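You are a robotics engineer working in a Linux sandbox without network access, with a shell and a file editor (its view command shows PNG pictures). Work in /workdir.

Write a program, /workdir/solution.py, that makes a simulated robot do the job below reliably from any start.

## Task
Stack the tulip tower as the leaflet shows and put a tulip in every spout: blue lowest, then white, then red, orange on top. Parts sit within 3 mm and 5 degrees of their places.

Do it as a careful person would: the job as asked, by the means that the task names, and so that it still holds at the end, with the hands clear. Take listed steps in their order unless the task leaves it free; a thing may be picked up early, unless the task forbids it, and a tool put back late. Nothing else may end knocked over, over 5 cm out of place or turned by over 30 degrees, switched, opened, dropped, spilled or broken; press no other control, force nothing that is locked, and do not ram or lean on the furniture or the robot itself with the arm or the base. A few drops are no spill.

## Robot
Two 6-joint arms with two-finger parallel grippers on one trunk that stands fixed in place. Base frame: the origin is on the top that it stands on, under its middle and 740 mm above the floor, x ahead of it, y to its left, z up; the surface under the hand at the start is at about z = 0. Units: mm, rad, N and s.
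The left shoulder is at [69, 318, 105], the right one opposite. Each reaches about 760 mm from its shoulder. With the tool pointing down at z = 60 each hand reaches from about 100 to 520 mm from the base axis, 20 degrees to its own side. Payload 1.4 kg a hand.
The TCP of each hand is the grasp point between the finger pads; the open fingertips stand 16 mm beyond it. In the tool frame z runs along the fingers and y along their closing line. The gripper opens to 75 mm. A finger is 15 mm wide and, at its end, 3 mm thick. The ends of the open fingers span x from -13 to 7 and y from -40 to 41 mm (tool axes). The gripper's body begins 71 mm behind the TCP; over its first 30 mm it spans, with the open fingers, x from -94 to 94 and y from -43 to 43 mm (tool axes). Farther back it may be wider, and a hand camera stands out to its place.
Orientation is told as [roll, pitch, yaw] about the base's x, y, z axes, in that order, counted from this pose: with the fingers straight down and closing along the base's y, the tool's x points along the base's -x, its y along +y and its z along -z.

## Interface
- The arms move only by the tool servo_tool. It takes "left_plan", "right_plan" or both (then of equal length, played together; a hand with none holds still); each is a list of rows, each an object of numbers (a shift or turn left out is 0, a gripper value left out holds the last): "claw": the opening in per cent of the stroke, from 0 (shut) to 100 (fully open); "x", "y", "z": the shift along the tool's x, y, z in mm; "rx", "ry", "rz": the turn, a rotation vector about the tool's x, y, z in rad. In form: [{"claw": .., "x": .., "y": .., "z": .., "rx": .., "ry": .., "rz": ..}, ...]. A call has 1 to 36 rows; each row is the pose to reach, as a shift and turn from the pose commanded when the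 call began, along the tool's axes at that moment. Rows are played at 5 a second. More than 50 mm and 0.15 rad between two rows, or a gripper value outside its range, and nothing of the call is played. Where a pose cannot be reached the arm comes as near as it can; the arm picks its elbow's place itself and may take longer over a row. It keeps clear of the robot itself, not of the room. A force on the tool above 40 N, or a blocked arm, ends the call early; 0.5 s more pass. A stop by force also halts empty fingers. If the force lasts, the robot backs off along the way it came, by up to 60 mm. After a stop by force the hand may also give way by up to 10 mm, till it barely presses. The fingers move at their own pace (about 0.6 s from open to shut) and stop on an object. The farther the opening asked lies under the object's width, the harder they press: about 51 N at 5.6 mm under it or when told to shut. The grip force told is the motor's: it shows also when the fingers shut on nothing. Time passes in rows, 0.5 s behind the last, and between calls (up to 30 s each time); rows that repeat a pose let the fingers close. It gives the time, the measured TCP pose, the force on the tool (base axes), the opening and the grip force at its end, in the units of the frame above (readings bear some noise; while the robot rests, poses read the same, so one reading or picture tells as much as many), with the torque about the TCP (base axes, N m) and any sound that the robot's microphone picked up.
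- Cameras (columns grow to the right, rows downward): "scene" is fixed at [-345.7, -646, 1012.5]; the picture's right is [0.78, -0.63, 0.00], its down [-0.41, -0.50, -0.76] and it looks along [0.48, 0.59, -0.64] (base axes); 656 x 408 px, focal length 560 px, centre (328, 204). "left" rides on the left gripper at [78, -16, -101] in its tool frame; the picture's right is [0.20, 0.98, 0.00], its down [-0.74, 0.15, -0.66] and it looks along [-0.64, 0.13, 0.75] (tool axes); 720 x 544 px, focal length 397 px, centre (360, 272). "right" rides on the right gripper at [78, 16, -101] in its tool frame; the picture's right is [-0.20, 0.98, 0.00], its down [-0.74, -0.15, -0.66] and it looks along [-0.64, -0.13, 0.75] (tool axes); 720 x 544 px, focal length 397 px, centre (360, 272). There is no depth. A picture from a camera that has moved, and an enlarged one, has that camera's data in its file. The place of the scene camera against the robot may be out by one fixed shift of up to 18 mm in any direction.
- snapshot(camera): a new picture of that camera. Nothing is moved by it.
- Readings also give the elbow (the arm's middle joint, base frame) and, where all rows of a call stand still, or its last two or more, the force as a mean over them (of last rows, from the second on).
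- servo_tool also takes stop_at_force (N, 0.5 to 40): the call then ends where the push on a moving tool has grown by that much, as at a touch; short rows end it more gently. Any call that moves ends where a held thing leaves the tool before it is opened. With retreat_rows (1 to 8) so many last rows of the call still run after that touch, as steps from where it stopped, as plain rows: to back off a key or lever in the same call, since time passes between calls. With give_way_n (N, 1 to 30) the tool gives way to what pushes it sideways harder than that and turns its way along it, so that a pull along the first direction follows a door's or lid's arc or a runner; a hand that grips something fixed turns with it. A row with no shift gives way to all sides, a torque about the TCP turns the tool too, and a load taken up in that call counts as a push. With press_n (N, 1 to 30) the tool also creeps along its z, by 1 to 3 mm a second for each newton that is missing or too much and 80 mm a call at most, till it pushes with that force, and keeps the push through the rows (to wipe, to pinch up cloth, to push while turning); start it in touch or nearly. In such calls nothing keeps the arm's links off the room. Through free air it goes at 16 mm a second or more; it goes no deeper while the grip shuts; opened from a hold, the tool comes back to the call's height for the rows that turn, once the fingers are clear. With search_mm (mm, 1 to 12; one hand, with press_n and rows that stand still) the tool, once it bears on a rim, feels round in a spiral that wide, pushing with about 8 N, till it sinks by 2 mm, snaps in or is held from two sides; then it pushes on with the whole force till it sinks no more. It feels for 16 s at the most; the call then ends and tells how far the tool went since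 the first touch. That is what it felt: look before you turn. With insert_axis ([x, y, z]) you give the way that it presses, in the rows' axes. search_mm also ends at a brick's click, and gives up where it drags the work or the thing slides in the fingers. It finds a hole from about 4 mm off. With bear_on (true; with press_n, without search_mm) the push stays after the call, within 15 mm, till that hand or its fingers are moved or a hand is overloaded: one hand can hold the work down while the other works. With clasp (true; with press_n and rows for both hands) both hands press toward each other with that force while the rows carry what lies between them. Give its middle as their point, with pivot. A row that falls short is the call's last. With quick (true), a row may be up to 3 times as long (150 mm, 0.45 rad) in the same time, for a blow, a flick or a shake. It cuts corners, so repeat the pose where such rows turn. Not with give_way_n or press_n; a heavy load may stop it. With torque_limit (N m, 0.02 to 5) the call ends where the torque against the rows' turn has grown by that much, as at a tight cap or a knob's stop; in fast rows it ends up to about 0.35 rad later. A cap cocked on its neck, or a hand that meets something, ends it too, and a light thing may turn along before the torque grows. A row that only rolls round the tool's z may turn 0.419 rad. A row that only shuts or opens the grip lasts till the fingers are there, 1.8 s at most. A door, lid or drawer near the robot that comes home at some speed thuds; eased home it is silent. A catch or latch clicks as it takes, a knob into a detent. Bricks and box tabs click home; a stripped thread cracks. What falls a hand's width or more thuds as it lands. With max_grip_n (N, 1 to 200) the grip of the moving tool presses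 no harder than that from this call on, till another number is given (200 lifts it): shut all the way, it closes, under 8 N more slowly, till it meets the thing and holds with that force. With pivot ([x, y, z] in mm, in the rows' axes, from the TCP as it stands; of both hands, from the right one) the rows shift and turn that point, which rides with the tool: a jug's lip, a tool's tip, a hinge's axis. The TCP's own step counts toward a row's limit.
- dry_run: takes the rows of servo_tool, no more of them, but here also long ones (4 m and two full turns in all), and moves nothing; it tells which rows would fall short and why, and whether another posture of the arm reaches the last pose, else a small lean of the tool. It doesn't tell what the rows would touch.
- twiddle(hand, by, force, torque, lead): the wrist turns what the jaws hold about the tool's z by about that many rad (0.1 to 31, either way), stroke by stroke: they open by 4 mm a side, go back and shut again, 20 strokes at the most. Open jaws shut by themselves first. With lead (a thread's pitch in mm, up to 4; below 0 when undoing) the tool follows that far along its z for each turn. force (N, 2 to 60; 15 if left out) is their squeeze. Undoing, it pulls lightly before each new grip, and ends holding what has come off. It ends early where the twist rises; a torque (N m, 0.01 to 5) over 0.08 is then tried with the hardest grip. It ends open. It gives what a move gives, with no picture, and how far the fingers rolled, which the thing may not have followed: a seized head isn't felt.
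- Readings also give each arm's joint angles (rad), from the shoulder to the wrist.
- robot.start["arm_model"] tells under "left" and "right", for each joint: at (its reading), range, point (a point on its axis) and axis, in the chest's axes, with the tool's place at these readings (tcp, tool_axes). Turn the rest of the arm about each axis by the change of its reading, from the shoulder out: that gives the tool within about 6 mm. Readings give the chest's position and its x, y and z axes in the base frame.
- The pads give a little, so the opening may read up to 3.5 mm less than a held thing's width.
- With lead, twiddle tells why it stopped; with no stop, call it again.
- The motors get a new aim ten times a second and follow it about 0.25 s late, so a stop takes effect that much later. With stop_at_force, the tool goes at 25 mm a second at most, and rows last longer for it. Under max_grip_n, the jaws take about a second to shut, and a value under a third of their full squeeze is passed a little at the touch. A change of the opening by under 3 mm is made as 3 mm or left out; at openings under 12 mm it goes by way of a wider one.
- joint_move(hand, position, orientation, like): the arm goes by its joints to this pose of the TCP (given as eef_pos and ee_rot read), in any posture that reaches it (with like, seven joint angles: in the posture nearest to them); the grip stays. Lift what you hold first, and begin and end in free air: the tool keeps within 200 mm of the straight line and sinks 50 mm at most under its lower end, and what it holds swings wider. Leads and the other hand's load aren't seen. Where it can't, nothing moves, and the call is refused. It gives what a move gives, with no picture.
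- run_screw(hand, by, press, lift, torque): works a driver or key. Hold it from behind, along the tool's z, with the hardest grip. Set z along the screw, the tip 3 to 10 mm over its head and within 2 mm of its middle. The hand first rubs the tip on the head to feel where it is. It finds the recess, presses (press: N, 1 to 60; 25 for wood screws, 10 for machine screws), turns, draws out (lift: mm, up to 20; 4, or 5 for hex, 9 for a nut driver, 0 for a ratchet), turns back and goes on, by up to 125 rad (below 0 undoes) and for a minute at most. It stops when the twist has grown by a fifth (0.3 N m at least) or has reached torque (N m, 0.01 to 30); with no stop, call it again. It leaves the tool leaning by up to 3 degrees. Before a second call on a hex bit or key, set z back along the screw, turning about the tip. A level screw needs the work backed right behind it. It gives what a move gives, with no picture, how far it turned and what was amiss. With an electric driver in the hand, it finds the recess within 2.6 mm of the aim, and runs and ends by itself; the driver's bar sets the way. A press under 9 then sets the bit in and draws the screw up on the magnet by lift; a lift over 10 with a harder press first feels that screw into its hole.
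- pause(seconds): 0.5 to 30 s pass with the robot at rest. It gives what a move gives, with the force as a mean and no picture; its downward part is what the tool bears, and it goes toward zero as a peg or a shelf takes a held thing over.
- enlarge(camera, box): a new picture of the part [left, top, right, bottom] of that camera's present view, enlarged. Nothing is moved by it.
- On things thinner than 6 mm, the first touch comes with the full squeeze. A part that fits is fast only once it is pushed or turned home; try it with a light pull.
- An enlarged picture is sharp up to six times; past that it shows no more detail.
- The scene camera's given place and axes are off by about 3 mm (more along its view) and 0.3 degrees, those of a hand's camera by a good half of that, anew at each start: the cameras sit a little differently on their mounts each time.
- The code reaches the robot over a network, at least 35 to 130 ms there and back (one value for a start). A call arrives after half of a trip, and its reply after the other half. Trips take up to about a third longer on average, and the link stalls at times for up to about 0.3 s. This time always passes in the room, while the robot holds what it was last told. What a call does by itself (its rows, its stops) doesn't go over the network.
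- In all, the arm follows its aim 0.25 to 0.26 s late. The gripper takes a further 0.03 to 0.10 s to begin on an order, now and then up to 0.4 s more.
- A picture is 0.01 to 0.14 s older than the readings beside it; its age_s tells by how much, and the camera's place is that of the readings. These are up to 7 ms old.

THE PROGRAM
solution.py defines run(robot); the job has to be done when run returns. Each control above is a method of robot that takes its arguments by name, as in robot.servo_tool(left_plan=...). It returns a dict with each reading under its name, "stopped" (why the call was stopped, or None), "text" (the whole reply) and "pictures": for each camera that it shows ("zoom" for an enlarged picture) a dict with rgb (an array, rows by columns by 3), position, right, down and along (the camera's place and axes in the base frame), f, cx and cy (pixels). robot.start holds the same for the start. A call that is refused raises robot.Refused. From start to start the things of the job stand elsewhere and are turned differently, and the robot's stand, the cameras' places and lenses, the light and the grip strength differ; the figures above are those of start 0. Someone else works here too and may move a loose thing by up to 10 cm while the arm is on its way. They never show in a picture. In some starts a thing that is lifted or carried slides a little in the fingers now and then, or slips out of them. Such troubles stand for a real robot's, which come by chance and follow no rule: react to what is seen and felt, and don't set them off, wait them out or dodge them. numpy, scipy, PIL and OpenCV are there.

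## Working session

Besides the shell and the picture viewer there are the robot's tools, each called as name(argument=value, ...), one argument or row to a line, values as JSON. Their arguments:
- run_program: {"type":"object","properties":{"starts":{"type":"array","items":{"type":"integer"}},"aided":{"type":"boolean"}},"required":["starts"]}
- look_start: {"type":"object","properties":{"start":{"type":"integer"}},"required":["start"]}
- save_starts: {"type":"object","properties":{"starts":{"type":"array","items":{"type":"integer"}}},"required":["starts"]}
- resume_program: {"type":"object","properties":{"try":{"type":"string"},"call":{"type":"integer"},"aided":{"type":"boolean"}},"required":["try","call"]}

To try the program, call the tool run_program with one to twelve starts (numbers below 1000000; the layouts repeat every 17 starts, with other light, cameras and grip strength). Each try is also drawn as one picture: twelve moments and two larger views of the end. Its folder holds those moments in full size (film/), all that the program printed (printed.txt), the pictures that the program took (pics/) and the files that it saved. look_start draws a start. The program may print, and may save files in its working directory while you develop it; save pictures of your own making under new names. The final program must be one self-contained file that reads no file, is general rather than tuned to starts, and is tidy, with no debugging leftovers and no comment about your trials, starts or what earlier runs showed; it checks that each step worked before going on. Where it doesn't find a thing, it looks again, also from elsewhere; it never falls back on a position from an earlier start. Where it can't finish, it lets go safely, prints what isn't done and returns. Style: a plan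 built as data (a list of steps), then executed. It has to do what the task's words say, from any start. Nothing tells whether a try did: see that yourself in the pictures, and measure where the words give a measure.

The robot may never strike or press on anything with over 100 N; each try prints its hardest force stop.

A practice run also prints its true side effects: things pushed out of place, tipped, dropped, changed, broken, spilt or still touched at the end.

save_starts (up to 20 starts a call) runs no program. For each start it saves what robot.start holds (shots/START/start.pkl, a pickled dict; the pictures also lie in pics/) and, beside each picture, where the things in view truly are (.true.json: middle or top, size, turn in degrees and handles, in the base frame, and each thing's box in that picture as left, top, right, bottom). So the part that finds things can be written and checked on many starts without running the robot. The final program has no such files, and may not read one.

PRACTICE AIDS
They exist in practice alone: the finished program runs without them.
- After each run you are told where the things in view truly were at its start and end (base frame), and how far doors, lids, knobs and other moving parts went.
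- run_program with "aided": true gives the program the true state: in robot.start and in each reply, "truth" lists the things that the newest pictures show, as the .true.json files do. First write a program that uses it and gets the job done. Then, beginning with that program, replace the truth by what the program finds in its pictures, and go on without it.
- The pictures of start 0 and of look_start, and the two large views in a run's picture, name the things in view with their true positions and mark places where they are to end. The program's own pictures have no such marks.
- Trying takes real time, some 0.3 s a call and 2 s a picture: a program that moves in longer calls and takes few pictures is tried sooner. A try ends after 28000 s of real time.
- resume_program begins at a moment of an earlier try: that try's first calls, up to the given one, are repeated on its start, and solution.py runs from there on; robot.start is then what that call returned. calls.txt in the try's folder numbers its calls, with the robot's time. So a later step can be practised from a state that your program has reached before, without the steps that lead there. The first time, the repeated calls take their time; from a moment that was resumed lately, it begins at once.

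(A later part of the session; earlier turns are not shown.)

```bash
cd /workdir/dev; ls p*_*.py; wc -l p*_*.py; cat mk.sh; cat q9.py
```

```text
p1_geometry.py
p2_shapes.py
p3_parts.py
p4_vision.py
p4b_finding.py
p5_kinematics.py
p6_arm.py
p7_paths.py
p8_bench.py
p9_grasps.py
p9b_handling.py
p9c_plan.py
   102 p1_geometry.py
   172 p2_shapes.py
   159 p3_parts.py
   360 p4_vision.py
   129 p4b_finding.py
   106 p5_kinematics.py
   244 p6_arm.py
   109 p7_paths.py
   370 p8_bench.py
   170 p9_grasps.py
   268 p9b_handling.py
   154 p9c_plan.py
  2343 total
#!/bin/bash
# usage: mk.sh [extra files]  -> /workdir/solution.py
cd /workdir/dev
cat $(ls p[0-9]*_*.py | tr _ ! | LC_ALL=C sort | tr ! _) "$@" > /workdir/solution.py
python -m py_compile /workdir/solution.py && wc -l /workdir/solution.py
from w import *
import sys
for d in sys.argv[1:]:
    class R: start=pickle.load(open('../runs/'+d+'/calls.pkl','rb'))
    airy_postures=lambda *a:np.zeros((1,6))
    b=Bench(R);v=View('scene',R.start['pictures']['scene'],b.scene.camera);t=time.process_time()
    s,k,p,_=b.identify(b.scene,v,[LEAFLET],SPOTS,False,[])
    print(int(d.split('start')[1])%17,d,'%.2f'%s,p[:2,3].round(),round(np.degrees(np.arctan2(p[1,0],p[0,0]))),'%.0fs'%(time.process_time()-t),flush=True)
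```

```bash
cd /workdir/dev; grep -n "def \|^class " p*_*.py | head -250
```

```text
p1_geometry.py:26:def unit(v):
p1_geometry.py:31:def norm(v):
p1_geometry.py:35:def rot(vector):
p1_geometry.py:39:def rotvec(matrix):
p1_geometry.py:43:def frame(position=(0, 0, 0), turn=np.eye(3)):
p1_geometry.py:50:def spin(vector):
p1_geometry.py:54:def inv(pose):
p1_geometry.py:59:def place(pose, points):
p1_geometry.py:63:def shifted(pose, by):
p1_geometry.py:67:def nudged(pose, step, centre):
p1_geometry.py:72:def offset(start, end, centre):
p1_geometry.py:78:def turn_between(a, b):
p1_geometry.py:83:def angle_between(a, b):
p1_geometry.py:87:def along(position, axis):
p1_geometry.py:92:def blend(start, end, share):
p1_geometry.py:97:def ring(count):
p2_shapes.py:14:class Shape:
p2_shapes.py:17:    def __init__(self, spacing=2.0):
p2_shapes.py:22:    def hull(self, corners, paint):
p2_shapes.py:29:    def count(self, length):
p2_shapes.py:32:    def line(self, start, end, towards=(0, 0, 0), facing=(0, 0, 0)):
p2_shapes.py:39:    def circle(self, pose, radius):
p2_shapes.py:43:    def box(self, low, high, paint, pose=np.eye(4), bevel=0.0):
p2_shapes.py:52:    def string(self, start, end, radius, step=None):
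p2_shapes.py:56:    def foot(self, width, height):
p2_shapes.py:66:    def block(self, width, foot, top, paint, bevel=0.0):
p2_shapes.py:69:    def rim(self, width, hollow, foot, top, paint, bevel=0.0):
p2_shapes.py:78:    def lathe(self, pose, profile, circles=(), outlined=True):
p2_shapes.py:89:    def decorate(self, width, span, foot, top):
p2_shapes.py:97:    def add(self, other, pose):
p2_shapes.py:106:    def done(self):
p2_shapes.py:117:    def edges(self, eye):
p2_shapes.py:131:class Solids:
p2_shapes.py:134:    def __init__(self, placed):
p2_shapes.py:145:    def cast(self, eye, rays, shrink=0.0):
p2_shapes.py:160:    def distance(self, points, most):
p3_parts.py:10:def spout_frames(width):
p3_parts.py:16:def tier_shape(width, foot, hollow):
p3_parts.py:31:def plinth_shape():
p3_parts.py:41:def spire_shape():
p3_parts.py:59:def tulip_shape(paint):
p3_parts.py:69:def holder_shape():
p3_parts.py:77:def leaflet_shape():
p3_parts.py:84:def resting_poses(shape, balance):
p3_parts.py:96:def grip_pose(tilt, x, z, short=0.0):
p3_parts.py:102:class Kind:
p3_parts.py:119:    def is_tulip(self):
p3_parts.py:123:    def opening(self):
p3_parts.py:127:def tier_kind(name, width, foot, hollow, weight):
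p3_parts.py:134:def tulip_kind(name, paint):
p4_vision.py:9:def ramp(value, low, high):
p4_vision.py:13:def tones(rgb):
p4_vision.py:20:def spread(shift, turn):
p4_vision.py:26:class Body:
p4_vision.py:39:    def pose(self):
p4_vision.py:43:    def anchor(self):
p4_vision.py:47:    def centre(self):
p4_vision.py:50:    def chain(self):
p4_vision.py:54:    def lever(self, points):
p4_vision.py:62:def camera_pose(picture):
p4_vision.py:67:class Lens:
p4_vision.py:70:    def __init__(self, name, picture, camera):
p4_vision.py:76:    def pose(self):
p4_vision.py:80:    def eye(self):
p4_vision.py:83:    def at(self, pose):
p4_vision.py:88:    def project(self, points):
p4_vision.py:92:    def rays(self, pixels):
p4_vision.py:95:    def shows(self, pixels, margin=2):
p4_vision.py:98:    def scale(self, points):
p4_vision.py:102:    def sees(self, points, solids, depth=0.0):
p4_vision.py:108:class View(Lens):
p4_vision.py:111:    def __init__(self, name, picture, camera):
p4_vision.py:133:    def paint_at(self, paints, pixels):
p4_vision.py:137:    def agreement(self, edges, pixels, gap):
p4_vision.py:148:class Edges:
p4_vision.py:151:    def __init__(self, view, shape, pose, solids, most=500):
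p4_vision.py:182:    def pull(self, view):
p4_vision.py:188:    def profile(self, view, reach, step):
p4_vision.py:204:def match(view, edges, blur):
p4_vision.py:217:def best_shifts(view, groups, reach, warps=np.zeros((1, 1, 2))):
p4_vision.py:234:def unswollen(values, weights):
p4_vision.py:240:def solids_of(bodies):
p4_vision.py:245:class Search:
p4_vision.py:255:class Fit:
p4_vision.py:262:    def __init__(self, sightings, others, search):
p4_vision.py:271:    def state(self):
p4_vision.py:274:    def restore(self, state):
p4_vision.py:278:    def run(self, search):
p4_vision.py:293:    def improve(self, search, afresh=()):
p4_vision.py:302:    def measure(self, view, bodies, solids, scope, blur):
p4_vision.py:319:    def seek(self, view, groups, scope):
p4_vision.py:331:    def relative(self, body, other, points):
p4_vision.py:340:    def tally(self, bodies=None, view=None):
p4_vision.py:345:    def score(self, bodies=None, view=None):
p4_vision.py:349:    def shows(self, bodies=None, view=None):
p4_vision.py:353:    def denies(self, bodies=None, view=None):
p4_vision.py:357:    def dissent(self, view):
p4b_finding.py:9:class Thing(Body):
p4b_finding.py:15:    def become(self, other):
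p4b_finding.py:18:    def paint_as(self, kind):
p4b_finding.py:21:    def loosen(self):
p4b_finding.py:29:def turned(doubt, pose):
p4b_finding.py:35:def seated(kind, parent, seat):
p4b_finding.py:42:def table_doubt(thing, shift, turn):
p4b_finding.py:49:def standing(kind, pose=np.eye(4), shift=2.0, turn=1.0):
p4b_finding.py:56:def full_holder():
p4b_finding.py:62:def whole(group):
p4b_finding.py:72:def leads(view, kind, spots, known):
p4b_finding.py:96:def guesses(view, kind, spot, rests):
p4b_finding.py:112:def recognise(view, kinds, spot, known, fallen):
p5_kinematics.py:15:def joint_signs(side):
p5_kinematics.py:20:def link_frames(side, angles):
p5_kinematics.py:34:def link_angles(side, poses):
p5_kinematics.py:51:def plain_shape(boxes=(), rods=()):
p5_kinematics.py:64:def finger_shape():
p5_kinematics.py:77:def hand_shape(side):
p5_kinematics.py:102:def arm_shapes(side, frames, gap):
p6_arm.py:5:class Trouble(Exception):
p6_arm.py:22:def step_pose(step):
p6_arm.py:26:def pose_step(pose):
p6_arm.py:30:class Arm:
p6_arm.py:36:    def __init__(self, robot, name):
p6_arm.py:51:    def told_pose(self, reply):
p6_arm.py:55:    def bend(self, motors, way, errors):
p6_arm.py:59:    def motors_for(self, angles, way=0):
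p6_arm.py:62:    def frames(self, angles, errors=None):
p6_arm.py:68:    def solve(self, poses, margin=0.0):
p6_arm.py:75:    def leeway(self, angles):
p6_arm.py:84:    def read(self, reply):
p6_arm.py:94:    def predict(self):
p6_arm.py:103:    def learn(self):
p6_arm.py:115:    def shapes(self, links=None):
p6_arm.py:119:    def bodies(self):
p6_arm.py:124:    def spare(self):
p6_arm.py:128:    def take_command(self):
p6_arm.py:139:    def rows(self, aims):
p6_arm.py:147:    def allows(self, path):
p6_arm.py:156:    def play(self, aims, opening=None, **options):
p6_arm.py:179:    def jaws(self, opening):
p6_arm.py:183:    def burden(self, path):
p6_arm.py:192:    def drive(self, path, opening=None, extra=0.0, free=True):
p6_arm.py:211:    def settle(self, pose, point, tolerance, axis=np.zeros(3)):
p6_arm.py:233:    def line(self, start, end, step):
p6_arm.py:238:    def glide(self, pose, step=5.0, free=True, least=1.0):
p7_paths.py:11:def travel(a, b):
p7_paths.py:16:class Space:
p7_paths.py:19:    def __init__(self, arm, obstacles, opening, load=None, partner=()):
p7_paths.py:30:    def points(self, angles, beads=None):
p7_paths.py:35:    def height(self, angles):
p7_paths.py:38:    def clearance(self, angles, most=60.0):
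p7_paths.py:48:    def routes(self, start, goal, rng):
p7_paths.py:54:        def roomy(rows, room):
p7_paths.py:83:    def pace(self, corners):
p7_paths.py:98:def airy_postures(arm, rng):
p7_paths.py:106:def facing(arm, postures, target, count):
p8_bench.py:17:def spots_near(point):
p8_bench.py:21:class Bench:
p8_bench.py:24:    def __init__(self, robot):
p8_bench.py:32:    def other(self, arm):
p8_bench.py:35:    def nearest_arm(self, point):
p8_bench.py:38:    def all(self, *kinds):
p8_bench.py:41:    def group(self, thing):
p8_bench.py:45:    def landmarks(self):
p8_bench.py:50:    def attach(self, thing, arm):
p8_bench.py:56:    def forget(self, thing):
p8_bench.py:65:    def put(self, thing, where):
p8_bench.py:74:    def miss(self, thing):
p8_bench.py:80:    def lose(self, thing, places=()):
p8_bench.py:85:    def fixtures(self):
p8_bench.py:90:    def bodies(self):
p8_bench.py:95:    def scenery(self, but=()):
p8_bench.py:100:    def space(self, arm, avoid=(), alone=False):
p8_bench.py:106:    def move(self, arm, goals, insist=True):
p8_bench.py:124:    def station(self, arm, merit, targets=(), avoid=(), company=None, insist=True):
p8_bench.py:142:    def picture(self, lens, centre=None, radius=None):
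p8_bench.py:156:    def fit(self, views, groups, needed=(), wider=WIDER):
p8_bench.py:168:        def agrees(view, dissent):
p8_bench.py:186:    def orient(self, arm):
p8_bench.py:191:    def inspect(self, arm, thing, shun):
p8_bench.py:196:        def merit(lens, solids):
p8_bench.py:205:    def rival(self, thing, view, twins):
p8_bench.py:212:    def vet(self, things):
p8_bench.py:222:    def identify(self, lens, wide, kinds, spots, fallen, barren):
p8_bench.py:243:    def scan(self, lens, wide, spots, fallen):
p8_bench.py:259:    def search(self, spots, lenses=None, wary=True):
p8_bench.py:267:        def merit(lens, solids):
p8_bench.py:287:    def read_blossom(self, tulip, view):
p8_bench.py:296:    def read_tulip(self, tulip, view):
p8_bench.py:307:    def read_holder(self, holder):
p8_bench.py:325:    def take_stock(self):
p8_bench.py:327:        def short(holder):
p8_bench.py:341:    def level_scene(self, found):
p8_bench.py:352:    def survey(self):
p9_grasps.py:9:class Access:
p9_grasps.py:23:class Place:
p9_grasps.py:29:    def pose(self):
p9_grasps.py:33:    def up(self):
p9_grasps.py:37:    def entry(self, kind):
p9_grasps.py:43:    def mouth(self, kind):
p9_grasps.py:48:    def hover(self):
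p9_grasps.py:53:def strain(space, tools, reserve):
p9_grasps.py:67:def accesses(space, kind, where, grips, reserve):
p9_grasps.py:95:def cheapest(takes, gives):
p9_grasps.py:100:class Planner:
p9_grasps.py:106:    def __init__(self, bench, foreseen=()):
p9_grasps.py:109:    def options(self, thing, where=None, holder=None):
p9_grasps.py:118:    def free_places(self, parent, seat):
p9_grasps.py:122:    def stopovers(self, thing):
p9_grasps.py:134:    def choose(self, things, places, holder=None):
p9_grasps.py:145:    def shelve(self, holder):
p9_grasps.py:153:    def detour(self, things, places, later, holder=None):
p9b_handling.py:10:def misfit(thing, where):
p9b_handling.py:16:def skew(part):
p9b_handling.py:22:def tool_for(thing, where, turn, height):
p9b_handling.py:28:def backing_off(arm, refuge, opening=None):
p9b_handling.py:39:class Worker:
p9b_handling.py:42:    def __init__(self, bench):
p9b_handling.py:47:    def look(self, arm, needed, watched=None, radius=95):
p9b_handling.py:60:    def watch(self, thing, give, where, avoid=(), insist=True):
p9b_handling.py:68:        def merit(lens, solids):
p9b_handling.py:77:    def take(self, thing, access):
p9b_handling.py:100:    def sight(self, arm, thing, where):
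p9b_handling.py:114:    def check_colour(self, tulip, views):
p9b_handling.py:122:    def check_turn(self, thing, view):
p9b_handling.py:129:    def give(self, arm, where):
p9b_handling.py:144:        def raised():
p9b_handling.py:159:    def measure(self, arm, where):
p9b_handling.py:173:    def line_up(self, arm, where, turn):
p9b_handling.py:185:    def insert(self, arm, where, turn):
p9b_handling.py:208:    def square_up(self, arm, where):
p9b_handling.py:220:    def confirm(self, thing, where, arm=None):
p9b_handling.py:241:    def notice_slips(self):
p9b_handling.py:256:    def find_missing(self):
p9c_plan.py:6:class Step:
p9c_plan.py:12:    def __str__(self):
p9c_plan.py:27:class Job(Worker):
p9c_plan.py:30:    def placed(self, step):
p9c_plan.py:34:    def done(self, step):
p9c_plan.py:37:    def making_room(self):
p9c_plan.py:52:    def next_move(self, step):
p9c_plan.py:80:    def carry(self, thing, take, give, where):
p9c_plan.py:95:    def persist(self, action, finished):
p9c_plan.py:107:    def survey(self):
p9c_plan.py:110:    def fulfil(self, step):
p9c_plan.py:111:        def advance():
p9c_plan.py:117:    def audit(self):
p9c_plan.py:133:    def let_go(self):
p9c_plan.py:143:def run(robot):
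```

```bash
cd /workdir/dev; cat p4b_finding.py p8_bench.py
```

```text
# ---------------------------------------------------------------- vision: finding things on the table

SEEN, SURE = 0.27, 0.45


@dataclass(eq=False)
class Thing(Body):
    """A body of a kind. If it is seated, seat is that seat on the parent, and rest how it should lie there."""
    kind: Kind = None
    seat: np.ndarray = None
    rest: np.ndarray = None

    def become(self, other):
        vars(self).update(vars(other))

    def paint_as(self, kind):
        self.kind, self.shape = kind, kind.shape

    def loosen(self):
        """Allows for what may have changed since it was last seen."""
        if self.seat is None:
            self.doubt = self.doubt + self.play
        else:
            self.local, self.doubt = self.rest, self.play


def turned(doubt, pose):
    """A doubt in a pose's own axes, told in those of its parent."""
    both = np.kron(np.eye(2), pose[:3, :3])
    return both @ doubt @ both.T


def seated(kind, parent, seat):
    """A thing in a seat of another; in a leaning seat it droops."""
    play = spread(0.5, (1.8, 1.8, 1)) if kind.is_tulip else spread((0.5, 0.5, 0.3), (0.25, 0.25, 1.2))
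    rest = nudged(seat, np.r_[0, 0, 0, unit(np.cross(EZ, seat[:3, 2])) * DROOP], place(seat, 12 * EZ))
    return Thing(rest, turned(play, seat), kind.shape, 12 * EZ, parent, turned(play, seat), kind, seat, rest)


def table_doubt(thing, shift, turn):
    """The doubt about a thing that rests on the table."""
    upright = abs(thing.local[2, 2]) > 0.99
    doubt = spread((shift, shift, 0.3 if upright else 1.5), (0.1, 0.1, turn) if upright else (2, 2, turn))
    return doubt + spread((0, 0, 2), (0.3, 1.5, 0)) * (thing.shape is LEAFLET.shape)


def standing(kind, pose=np.eye(4), shift=2.0, turn=1.0):
    play = spread((0.8, 0.8, 0), (0, 0, 0.12 if kind is PLINTH else 0.4))
    thing = Thing(pose, shape=kind.shape, kind=kind, play=play)
    thing.doubt = table_doubt(thing, shift, turn)
    return thing


def full_holder():
    """A holder, with a tulip surmised in each hole."""
    holder = standing(HOLDER)
    return [holder] + [seated(SOME_TULIP, holder, seat) for seat in HOLDER.seats["hole"]]


def whole(group):
    """The kind of the first of some things, with the others on it."""
    root, shape = group[0], Shape()
    if len(group) == 1:
        return copy.copy(root.kind)
    for thing in group:
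        shape.add(thing.shape, inv(root.pose) @ thing.pose)
    return Kind(root.kind.name, shape.done(), root.kind.telltales, 1)


def leads(view, kind, spots, known):
    """The spots at which a kind's telltale paints show outside the known bodies, best first and well apart."""
    mask = np.zeros(view.size[::-1], np.uint8)
    for body in known:
        for corners in body.shape.corners:
            points = place(body.pose, corners)
            if ((points - view.eye) @ view.pose[:3, 2]).min() > 5:
                cv2.fillConvexPoly(mask, cv2.convexHull(np.rint(view.project(points)).astype(np.int32)), 1)
    mask = cv2.dilate(mask, np.ones((5, 5), np.uint8))
    points = spots + EZ * (12 if kind.is_tulip else kind.shape.middle[2])
    points = points[view.shows(view.project(points))]
    pixels, covers = view.project(points), []
    for paint, share in itertools.product(kind.telltales, (0.4, 0.75)):
        half = share * kind.shape.reach * view.scale(points)[:, None]
        (x0, y0), (x1, y1) = (np.clip(np.rint(pixels + way * half), 0, view.size).astype(int).T for way in (-1, 1))
        total = cv2.integral(view.paint[paint] * (1 - mask))
        covers.append((total[y1, x1] - total[y0, x1] - total[y1, x0] + total[y0, x0]) / (4 * half[:, 0] ** 2))
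    strength, found = np.exp(np.log(np.maximum(covers, 0.0005)).mean(0)), []
    while len(points) and strength.max() > 0.012 and len(found) < 8:
        found.append(points[strength.argmax()] * (1, 1, 0))
        strength = strength * (norm(points - points[strength.argmax()]) > max(0.8 * kind.shape.reach, 50))
    return found


def guesses(view, kind, spot, rests):
    """Poses of a kind near a spot, each with how well it lies on the picture's paints."""
    for rest in rests:
        whole = 360 // kind.turns if abs(rest[2, 2]) > 0.99 else 360
        for yaw in np.arange(-30, 31, 10) if kind.shape is LEAFLET.shape else np.arange(0, whole, 15):
            pose = spin(EZ * yaw * DEG) @ rest
            middle = spot + place(pose, kind.shape.middle) * EZ
            pose = shifted(pose, middle - place(pose, kind.shape.middle))
            edges = Edges(view, kind.shape, pose, Solids([(kind.shape, pose)]), 110)
            if len(edges.points):
                shift, score = best_shifts(view, [edges], max(42, 0.55 * kind.shape.reach) * edges.scale)
                ray = view.rays(view.project(middle[None]) + shift)[0]
                if ray[2] < -0.1:
                    yield score, shifted(pose, view.eye + ray * (middle - view.eye)[2] / ray[2] - middle)


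def recognise(view, kinds, spot, known, fallen):
    """The share of edges that show, the kind and the pose of what fits best near a spot.

    A pose that is partly hidden counts for less, as less speaks for it, and one inside a known body not at all.
    """
    results, sight, solids = [(0, None, None)], np.r_[unit(spot - view.eye), 0, 0, 0], solids_of(known)
    for kind in kinds:
        options = guesses(view, kind, spot, kind.rests if fallen else kind.rests[:1])
        for _, pose in sorted(options, key=lambda option: -option[0])[:4 if fallen else 3]:
            trial, thing = view.at(view.pose), standing(kind, pose, 0.06 * kind.shape.reach, 8)
            trial.camera.pivot, trial.camera.doubt = np.zeros(3), np.outer(sight, sight) * 12 ** 2 + spread(0.01, 0.001)
            fit = Fit([(trial, [thing])], known, Search((1,), (8, 6, 4, 3, 2, 2)))
            count, trust, _ = fit.tally()
            share = trust / (count + 5) * ramp(count, 20, 80)
            bare = trial.sees(place(thing.pose, kind.shape.vertices[::3]), solids).mean()
            if solids.distance(thing.centre[None], np.ones(1))[0] > 0:
                results.append((min(share, SEEN + (share - SEEN) * bare), kind, thing.pose))
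    return max(results, key=lambda result: result[0])


# ---------------------------------------------------------------- the bench: what is known of it, and looking at it

SPOTS = np.array([(x, y, 0.0) for x in range(60, 670, 15) for y in range(-600, 760, 15)])
CHINA = [PLINTH, LARGE, MEDIUM, SMALL, SPIRE]
LEAFLET_ZONE = Shape()
LEAFLET_ZONE.hull([(x, y, z) for x, z in ((400, 0), (540, 275), (800, 275), (800, 0)) for y in (-700, 800)], BLACK)
LEAFLET_ZONE.done()
BLOSSOM_POINTS = np.concatenate([ring(8) * radius + EZ * z for radius in (3, 7) for z in (93, 99, 105)])
STEM_POINTS = EZ * np.arange(28, 80, 2)[:, None]
FINE, NEAR = Search((), (4, 3, 2, 1.5)), Search((1,), (8, 6, 4, 3, 2, 1.5))
WIDER = [Search((1, 0.4, 0.15), (12, 9, 7, 5, 4, 3, 2, 1.5), 4),
         Search((2, 0.8, 0.3), (16, 12, 9, 7, 5, 4, 3, 2, 1.5), 16)]


def spots_near(point):
    return SPOTS[norm(SPOTS - point * (1, 1, 0)) < 170]


class Bench:
    """The robot, the things whose places it knows, and the groups of things that it misses, by their kinds."""

    def __init__(self, robot):
        self.robot, self.rng = robot, np.random.default_rng(0)
        self.arms = [Arm(robot, name) for name in SIDES]
        self.postures = {arm: np.concatenate([airy_postures(arm, self.rng) for _ in range(6)]) for arm in self.arms}
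        picture = robot.start["pictures"]["scene"]
        self.scene = Lens("scene", picture, Body(camera_pose(picture), pivot=np.zeros(3)))
        self.things, self.missing, self.clues, self.surveyed = [], {}, [], False

    def other(self, arm):
        return self.arms[1 - self.arms.index(arm)]

    def nearest_arm(self, point):
        return min(self.arms, key=lambda arm: norm(point - arm.shoulder))

    def all(self, *kinds):
        return [thing for thing in self.things if thing.kind in kinds]

    def group(self, thing):
        """A thing with all that sits on it."""
        return [thing] + [other for other in self.things if thing in other.chain()[1:]]

    def landmarks(self):
        """The things to fit pictures by. Tulips that are only surmised serve while the holders are still full."""
        unfit = (LEAFLET, SOME_TULIP) if self.surveyed else (LEAFLET,)
        return [thing for thing in self.things if thing.kind not in unfit]

    def attach(self, thing, arm):
        """A thing goes over into a hand."""
        thing.local, thing.parent, thing.seat = inv(arm.tool.pose) @ thing.pose, arm.tool, None
        thing.pivot, arm.load, arm.hold = place(inv(thing.local), 3 * EZ), thing, arm.gap
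        thing.doubt = thing.play = spread((1.5, 1, 1.5), (1.5, 2.5, 1.5) if thing.kind.is_tulip else (0.7, 2, 0.7))

    def forget(self, thing):
        """Takes a thing out of its hand, and with all on it out of what is known or missed."""
        group = next((group for group in self.missing.values() if group[0] is thing), self.group(thing))
        self.things = [other for other in self.things if other not in group]
        self.missing = {kind: others for kind, others in self.missing.items() if thing not in others}
        for arm in self.arms:
            arm.load = None if arm.load is thing else arm.load
        return group

    def put(self, thing, where):
        """Notes that a thing is about at a place; that it sits well there remains to be seen."""
        self.things = self.forget(thing) + self.things
        if where.parent:
            thing.become(seated(thing.kind, where.parent, where.seat))
            thing.seat, thing.doubt = None, spread(2, 3)
        else:
            thing.become(standing(thing.kind, where.seat, 4, 5))

    def miss(self, thing):
        """Notes that a thing is missing, with all that sits on it."""
        group = self.forget(thing)
        thing.become(standing(thing.kind))
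        self.missing[whole(group)] = group

    def lose(self, thing, places=()):
        """The same for a thing that was here, with a clue to where it might be."""
        self.clues.append((thing, thing.centre, places))
        self.miss(thing)

    def fixtures(self):
        stands = [arm.errors[STAND] for arm in self.arms]
        return [(MAST, step_pose(np.mean(stands, 0)))] + [
            (PEDESTAL, step_pose(stand) @ frame(arm.shoulder)) for arm, stand in zip(self.arms, stands)]

    def bodies(self):
        """All that can hide something."""
        fixed = [Body(pose, shape=shape) for shape, pose in self.fixtures()]
        return self.things + fixed + [body for arm in self.arms for body in arm.bodies()]

    def scenery(self, but=()):
        """All that stands in the arms' way."""
        unknown = [] if self.all(LEAFLET) else [(LEAFLET_ZONE, np.eye(4))]
        return self.fixtures() + unknown + [(thing.shape, thing.pose) for thing in self.things if thing not in but]

    def space(self, arm, avoid=(), alone=False):
        """The room of an arm, in which the other one is also avoided at some postures, or not at all."""
        other, load = self.other(arm), arm.load and (arm.load.shape, arm.load.local)
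        shapes = [shape for links in other.frames(np.array([other.angles, *avoid])) for shape in other.shapes(links)]
        return Space(arm, self.scenery([arm.load]), arm.gap, load, [] if alone else shapes)

    def move(self, arm, goals, insist=True):
        """Takes an arm to the first of some postures to which there is a clear way; the other may have to make way."""
        space = self.space(arm)
        for goal in goals:
            if travel(goal, arm.angles) < 1:
                return
            for corners in space.routes(arm.angles, goal, self.rng):
                path = space.pace(corners)
                if arm.allows(path):
                    return arm.drive(path)
        if not insist:
            raise Trouble(f"no clear way for the {arm.name} arm")
        space, other = self.space(arm, alone=True), self.other(arm)
        corners = next((corners for goal in goals for corners in space.routes(arm.angles, goal, self.rng)), goals)
        way = np.concatenate([np.linspace(*pair, 5) for pair in zip(corners, np.roll(corners, -1, 0))])
        self.station(other, lambda lens, _: other.side * lens.eye[1] / 3000, avoid=way, insist=False)
        self.move(arm, goals, False)

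    def station(self, arm, merit, targets=(), avoid=(), company=None, insist=True):
        """Takes an arm to a clear posture of high merit that faces one of the targets, if there are any.

        The merit is a function of its lens there and of the solids that would then be about, with company in
        place of the other arm if given.
        """
        space, postures = self.space(arm, avoid), self.rng.permutation(self.postures[arm])[:20000]
        options = [facing(arm, postures, target, 450 // len(targets)) for target in targets]
        options = np.concatenate(options + [postures[:40 if options else 300]])
        options = np.r_[[arm.angles], self.rng.permutation(options)]
        room = np.minimum(space.clearance(options) - ROOM, space.height(options) - CRUISE) - arm.spare
        options = options[room >= min(5, room.max())][:200]
        rest = self.scenery() + (company or self.other(arm).shapes())
        merits = [merit(arm.lens.at(links[6] @ arm.camera.local), Solids(rest + arm.shapes(links)))
                  for links in arm.frames(options)]
        away = travel(options, arm.angles)
        self.move(arm, options[np.argsort(away / 6000 + 0.03 * (away > 1) - merits)[:4]], insist)

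    def picture(self, lens, centre=None, radius=None):
        """A new picture, enlarged to a ball if one is given."""
        zoom = 1 if centre is None else min(lens.size[1] / 2 / (radius * lens.scale(centre)), 6)
        if zoom < 1.3:
            picture = self.robot.snapshot(camera=lens.name)["pictures"][lens.name]
        else:
            half = lens.size / 2 / zoom
            middle = np.clip(lens.project(centre), half, lens.size - half)
            box = np.rint([middle - half, middle + half]).astype(int).ravel().tolist()
            picture = self.robot.enlarge(camera=lens.name, box=box)["pictures"]["zoom"]
        if lens is not self.scene:
            return View(lens.name, picture, lens.camera)
        return View(lens.name, picture, Body(np.eye(4), spread(2, 0.03), pivot=np.zeros(3), parent=lens.camera))

    def fit(self, views, groups, needed=(), wider=WIDER):
        """Fits groups of things to views, without the views that don't agree.

        Gives the fit if the needed things show, each with what sits on it.
        """
        for thing in {link for group in groups for body in group for link in body.chain() if isinstance(link, Thing)}:
            thing.loosen()
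        fit = Fit([(view, group) for view in views for group in groups], self.bodies(), NEAR)
        for afresh in filter(None, (fit.slots, [arm.load for arm in self.arms if arm.load in fit.slots])):
            fit.improve(FINE, afresh)
        wanted = [self.group(thing) for thing in needed]

        def agrees(view, dissent):
            if any(fit.denies(group, view) for group in wanted):
                return False
            return not fit.denies(view=view) and fit.dissent(view) <= dissent

        for search in wider:
            if not (wanted and all(map(fit.shows, wanted)) and all(agrees(view, 0.15) for view in views)):
                fit.improve(search)
        sound = [view for view in views
                 if agrees(view, 0.6 if any(fit.shows(group, view) for group in wanted) else 0.3)]
        if sound == views and all(map(fit.shows, wanted or [None])):
            for arm in self.arms:
                if arm.tool in fit.slots:
                    arm.learn()
            return fit
        fit.restore(fit.before)
        return self.fit(sound, groups, needed) if 0 < len(sound) < len(views) else None

    def orient(self, arm):
        """Finds where a hand truly is from the known things in its view. Gives that view, or None if none showed."""
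        view = self.picture(arm.lens)
        return view if self.fit([view], [self.landmarks()], (), WIDER * (1 if self.surveyed else 2)) else None

    def inspect(self, arm, thing, shun):
        """Looks at a thing from nearby and above, but not from the places to shun, to which this one is added."""
        points = np.r_[BLOSSOM_POINTS, STEM_POINTS] if thing.kind.is_tulip else thing.shape.vertices[::3]
        points = place(thing.pose, points)

        def merit(lens, solids):
            seen = lens.sees(points, solids, 20 if thing.kind.is_tulip else 2 * thing.shape.reach).mean()
            again = max((np.exp(-norm(lens.eye - eye) / 120) for eye in shun), default=0)
            return seen * (1 + unit(lens.eye - thing.centre)[2]) * lens.scale(thing.centre) ** 0.3 - 1.2 * again

        self.station(arm, merit, [points.mean(0)])
        shun.append(arm.lens.eye)
        return self.orient(arm)

    def rival(self, thing, view, twins):
        """The one of some twins that fits a view clearly better in a standing thing's stead, or None."""
        twins = [standing(thing.kind, thing.local, 1.5, 10)] + twins
        others = [body for body in self.bodies() if body is not thing]
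        scores = [Fit([(view.at(view.pose), [twin])], others, NEAR).score() for twin in twins]
        return twins[np.argmax(scores)] if max(scores) > scores[0] + 0.07 else None

    def vet(self, things):
        """Looks closely at the free parts among some things. One that doesn't show, or as another part, is missing."""
        for part in [thing for thing in things if thing.kind in CHINA and not thing.parent]:
            arm, shun = self.nearest_arm(part.centre), []
            views = (self.inspect(arm, part, shun) for _ in range(2))
            view = next((view for view in views if view and self.fit([view], [self.landmarks()], [part])), None)
            twins = [standing(kind, part.local, 3, 3) for kind in CHINA if kind is not part.kind]
            if not view or self.rival(part, view, twins):
                self.miss(part)

    def identify(self, lens, wide, kinds, spots, fallen, barren):
        """What fits best at the likeliest spots of a wide view: the share of edges that show, its kind, pose and view.

        A fair fit is tried anew from its middle, and the leaflet from all along its width. Spots where nothing fits
        are added to the barren ones, which are passed over.
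        """
        best, model = (0, None, None, None), kinds[len(kinds) // 2]
        size, leaflet = max(kind.shape.reach for kind in kinds) + 45, model.shape is LEAFLET.shape
        for spot in leads(wide, model, spots, self.bodies())[:None if leaflet else len(barren) + 3]:
            if best[0] < SURE and all(norm(spot - other) > 40 for other in barren):
                view = wide if leaflet else self.picture(lens, spot + model.shape.middle * EZ, size)
                results = [recognise(view, kinds, spot, self.bodies(), fallen)]
                share, kind, pose = results[0]
                if 0.15 < share < SURE:
                    middles = place(pose, kind.shape.middle + np.outer(range(-240, 241, 80) if leaflet else 0, EY))
                    results += [recognise(view, kinds, middle * (1, 1, 0), self.bodies(), fallen) for middle in middles]
                if all(result[0] < SEEN for result in results):
                    barren.append(spot)
                best = max([best] + [(*result, view) for result in results], key=lambda result: result[0])
        return best

    def scan(self, lens, wide, spots, fallen):
        """Seeks the missing things at spots in a wide view. Gives each thing found, with the view that shows it."""
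        found = []
        for telltales in dict.fromkeys(kind.telltales for kind in self.missing):
            barren = []
            while kinds := [kind for kind in self.missing if kind.telltales == telltales]:
                share, kind, pose, view = self.identify(lens, wide, kinds, spots, fallen, barren)
                if share < SEEN:
                    break
                group = self.missing.pop(kind)
                group[0].local = pose
                group[0].doubt = table_doubt(group[0], 4, 2)
                self.things += group
                found.append((view, group[0]))
        return found

    def search(self, spots, lenses=None, wary=True):
        """Seeks the missing things with all or some lenses in turn, each time where least has been seen.

        If it is wary, it vets what it finds.
        """
        samples = self.rng.permutation(spots)[:300] + 35 * EZ
        unseen, found = np.ones(len(samples)), []

        def merit(lens, solids):
            return lens.sees(samples, solids, 60) @ unseen / unseen.sum()

        for lens in lenses or [self.scene] + [arm.lens for arm in self.arms]:
            if not self.missing:
                break
            if lens is self.scene:
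                for arm in self.arms:
                    self.station(arm, lambda _, solids: 3 * merit(self.scene, solids))
                view = self.picture(lens)
            else:
                arm = next(arm for arm in self.arms if arm.lens is lens)
                self.station(arm, merit, self.rng.choice(samples, 4, p=unseen / unseen.sum()))
                view = self.orient(arm) or self.picture(lens)
            unseen[lens.sees(samples, solids_of(self.bodies()), 60)] *= 0.05
            finds = self.scan(lens, view, spots, True)
            self.vet([thing for _, thing in finds if wary])
            found += finds
        return found

    def read_blossom(self, tulip, view):
        """The kind whose colour a view shows in the place of a tulip's blossom; SOME_TULIP if that isn't plain."""
        points, paints = place(tulip.pose, BLOSSOM_POINTS), np.array([*TULIPS, BLACK])
        votes = view.paint_at(paints[:, None], view.project(points[view.sees(points, solids_of(self.bodies()), 20)]))
        votes = votes[:-1, (votes[-1] < 0.5) | (votes[:-1].max(0) > 0.5)]
        shares = votes.sum(1) / max(votes.shape[1], 1)
        plain = votes.shape[1] > 24 and shares.max() > max(0.4, 3 * np.sort(shares)[-2])
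        return TULIPS[paints[shares.argmax()]] if plain else SOME_TULIP

    def read_tulip(self, tulip, view):
        """The same if its stem shows too, and None if nothing is there."""
        stem, kind = place(tulip.pose, STEM_POINTS), self.read_blossom(tulip, view)
        stem = stem[view.sees(stem, solids_of(self.bodies()), 9)]
        across = np.arange(-2, 3)[:, None, None] * unit(np.cross(tulip.pose[:3, 2], tulip.centre - view.eye))
        green = view.paint_at(GREEN, view.project(stem + across)).max(0)
        green = green[(green > 0.5) | (view.paint_at(BLACK, view.project(stem)) < 0.5)]
        if len(green) > 9 and green.mean() < 0.15 and kind in (SOME_TULIP, TULIPS[WHITE]):
            return None
        return kind if len(green) > 9 and green.mean() > 0.6 else SOME_TULIP

    def read_holder(self, holder):
        """Finds out which tulip stands in which of a holder's holes. Views from two places have to agree on each."""
        arm = self.nearest_arm(holder.centre)
        unread, shun = {seated(SOME_TULIP, holder, seat): {} for seat in HOLDER.seats["hole"]}, [arm.lens.eye]
        self.things = [thing for thing in self.things if thing.parent is not holder] + list(unread)
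        for look in itertools.takewhile(lambda _: unread, range(8)):
            view = self.inspect(arm, list(unread)[look % len(unread)] if look else holder, shun)
            views = [view, self.picture(self.scene, holder.centre + 45 * EZ, 130)] if view else []
            fit = views and self.fit(views, [self.landmarks()], [holder])
            for view, tulip in itertools.product(fit.views if fit else [], list(unread)):
                kind = self.read_tulip(tulip, view) if tulip in unread else SOME_TULIP
                if kind is not SOME_TULIP:
                    tulip.paint_as(kind or SOME_TULIP)
                    if norm(view.eye - unread[tulip].setdefault(kind, view.eye)) > 40:
                        del unread[tulip]
                        if kind is None:
                            self.things.remove(tulip)

    def take_stock(self):
        """Vets the parts, finds what is missing and reads the holders; one that seems short is sought afresh."""
        def short(holder):
            return sum(thing.kind in TULIPS.values() for thing in self.group(holder)) < len(HOLES) - 1

        self.vet(self.things)
        for again in (True, True, False):
            self.search(SPOTS, ([arm.lens for arm in self.arms] + [self.scene]) * 3, wary=again)
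            for holder in filter(short, self.all(HOLDER)):
                self.read_holder(holder)
                if again and short(holder):
                    self.forget(holder)
                    group = full_holder()
                    self.missing[whole(group)] = group
                    self.search(spots_near(holder.centre))

    def level_scene(self, found):
        """Corrects the scene camera's height and tilt by the sizes of things that stand on the table."""
        self.scene.camera.doubt = spread((0.1, 0.1, 10), (0.3, 0.3, 0.01))
        for _, thing in found:
            thing.doubt = table_doubt(thing, 20, 3)
        sightings = [(view, self.group(thing)) for view, thing in found]
        Fit(sightings, self.bodies(), Search((), (4, 3, 2, 2, 1.5, 1.5)))
        self.scene.camera.doubt = None
        for _, thing in found:
            thing.doubt = table_doubt(thing, 2, 1)

    def survey(self):
        """Finds all things, and learns the true places of the scene camera and of the hands."""
        groups = [[standing(LEAFLET)], full_holder(), full_holder()] + [[standing(kind)] for kind in CHINA]
        self.things, self.missing = [], {whole(group): group for group in groups}
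        found = self.scan(self.scene, self.picture(self.scene), SPOTS, False)
        for arm in self.arms:
            arm.take_command()
            start = arm.tool.pose
            out = unit((start[:3, 3] - arm.shoulder) * [1, 1, 0])
            for shift, tilt, step in ((70 * EZ, 0.25, 12), (170 * EZ - 40 * out, 0.75, 25)) * int(start[2, 3] < 170):
                arm.glide(nudged(start, np.r_[shift, np.cross(out, EZ) * tilt], start[:3, 3]), step, least=0.3)
        self.level_scene(found + self.search(SPOTS, [self.scene] * 2, wary=False))
        for arm in self.arms:
            shun, china = [], sorted(self.all(*CHINA), key=lambda thing: abs(norm(thing.centre - arm.shoulder) - 380))
            views = (self.inspect(arm, thing, shun) for thing in (china * 6)[:6])
            if len(list(itertools.islice(filter(None, views), 3))) < 2:
                raise Trouble(f"the {arm.name} hand's camera shows too little to tell where the hand is")
        self.take_stock()
        self.surveyed = True
```

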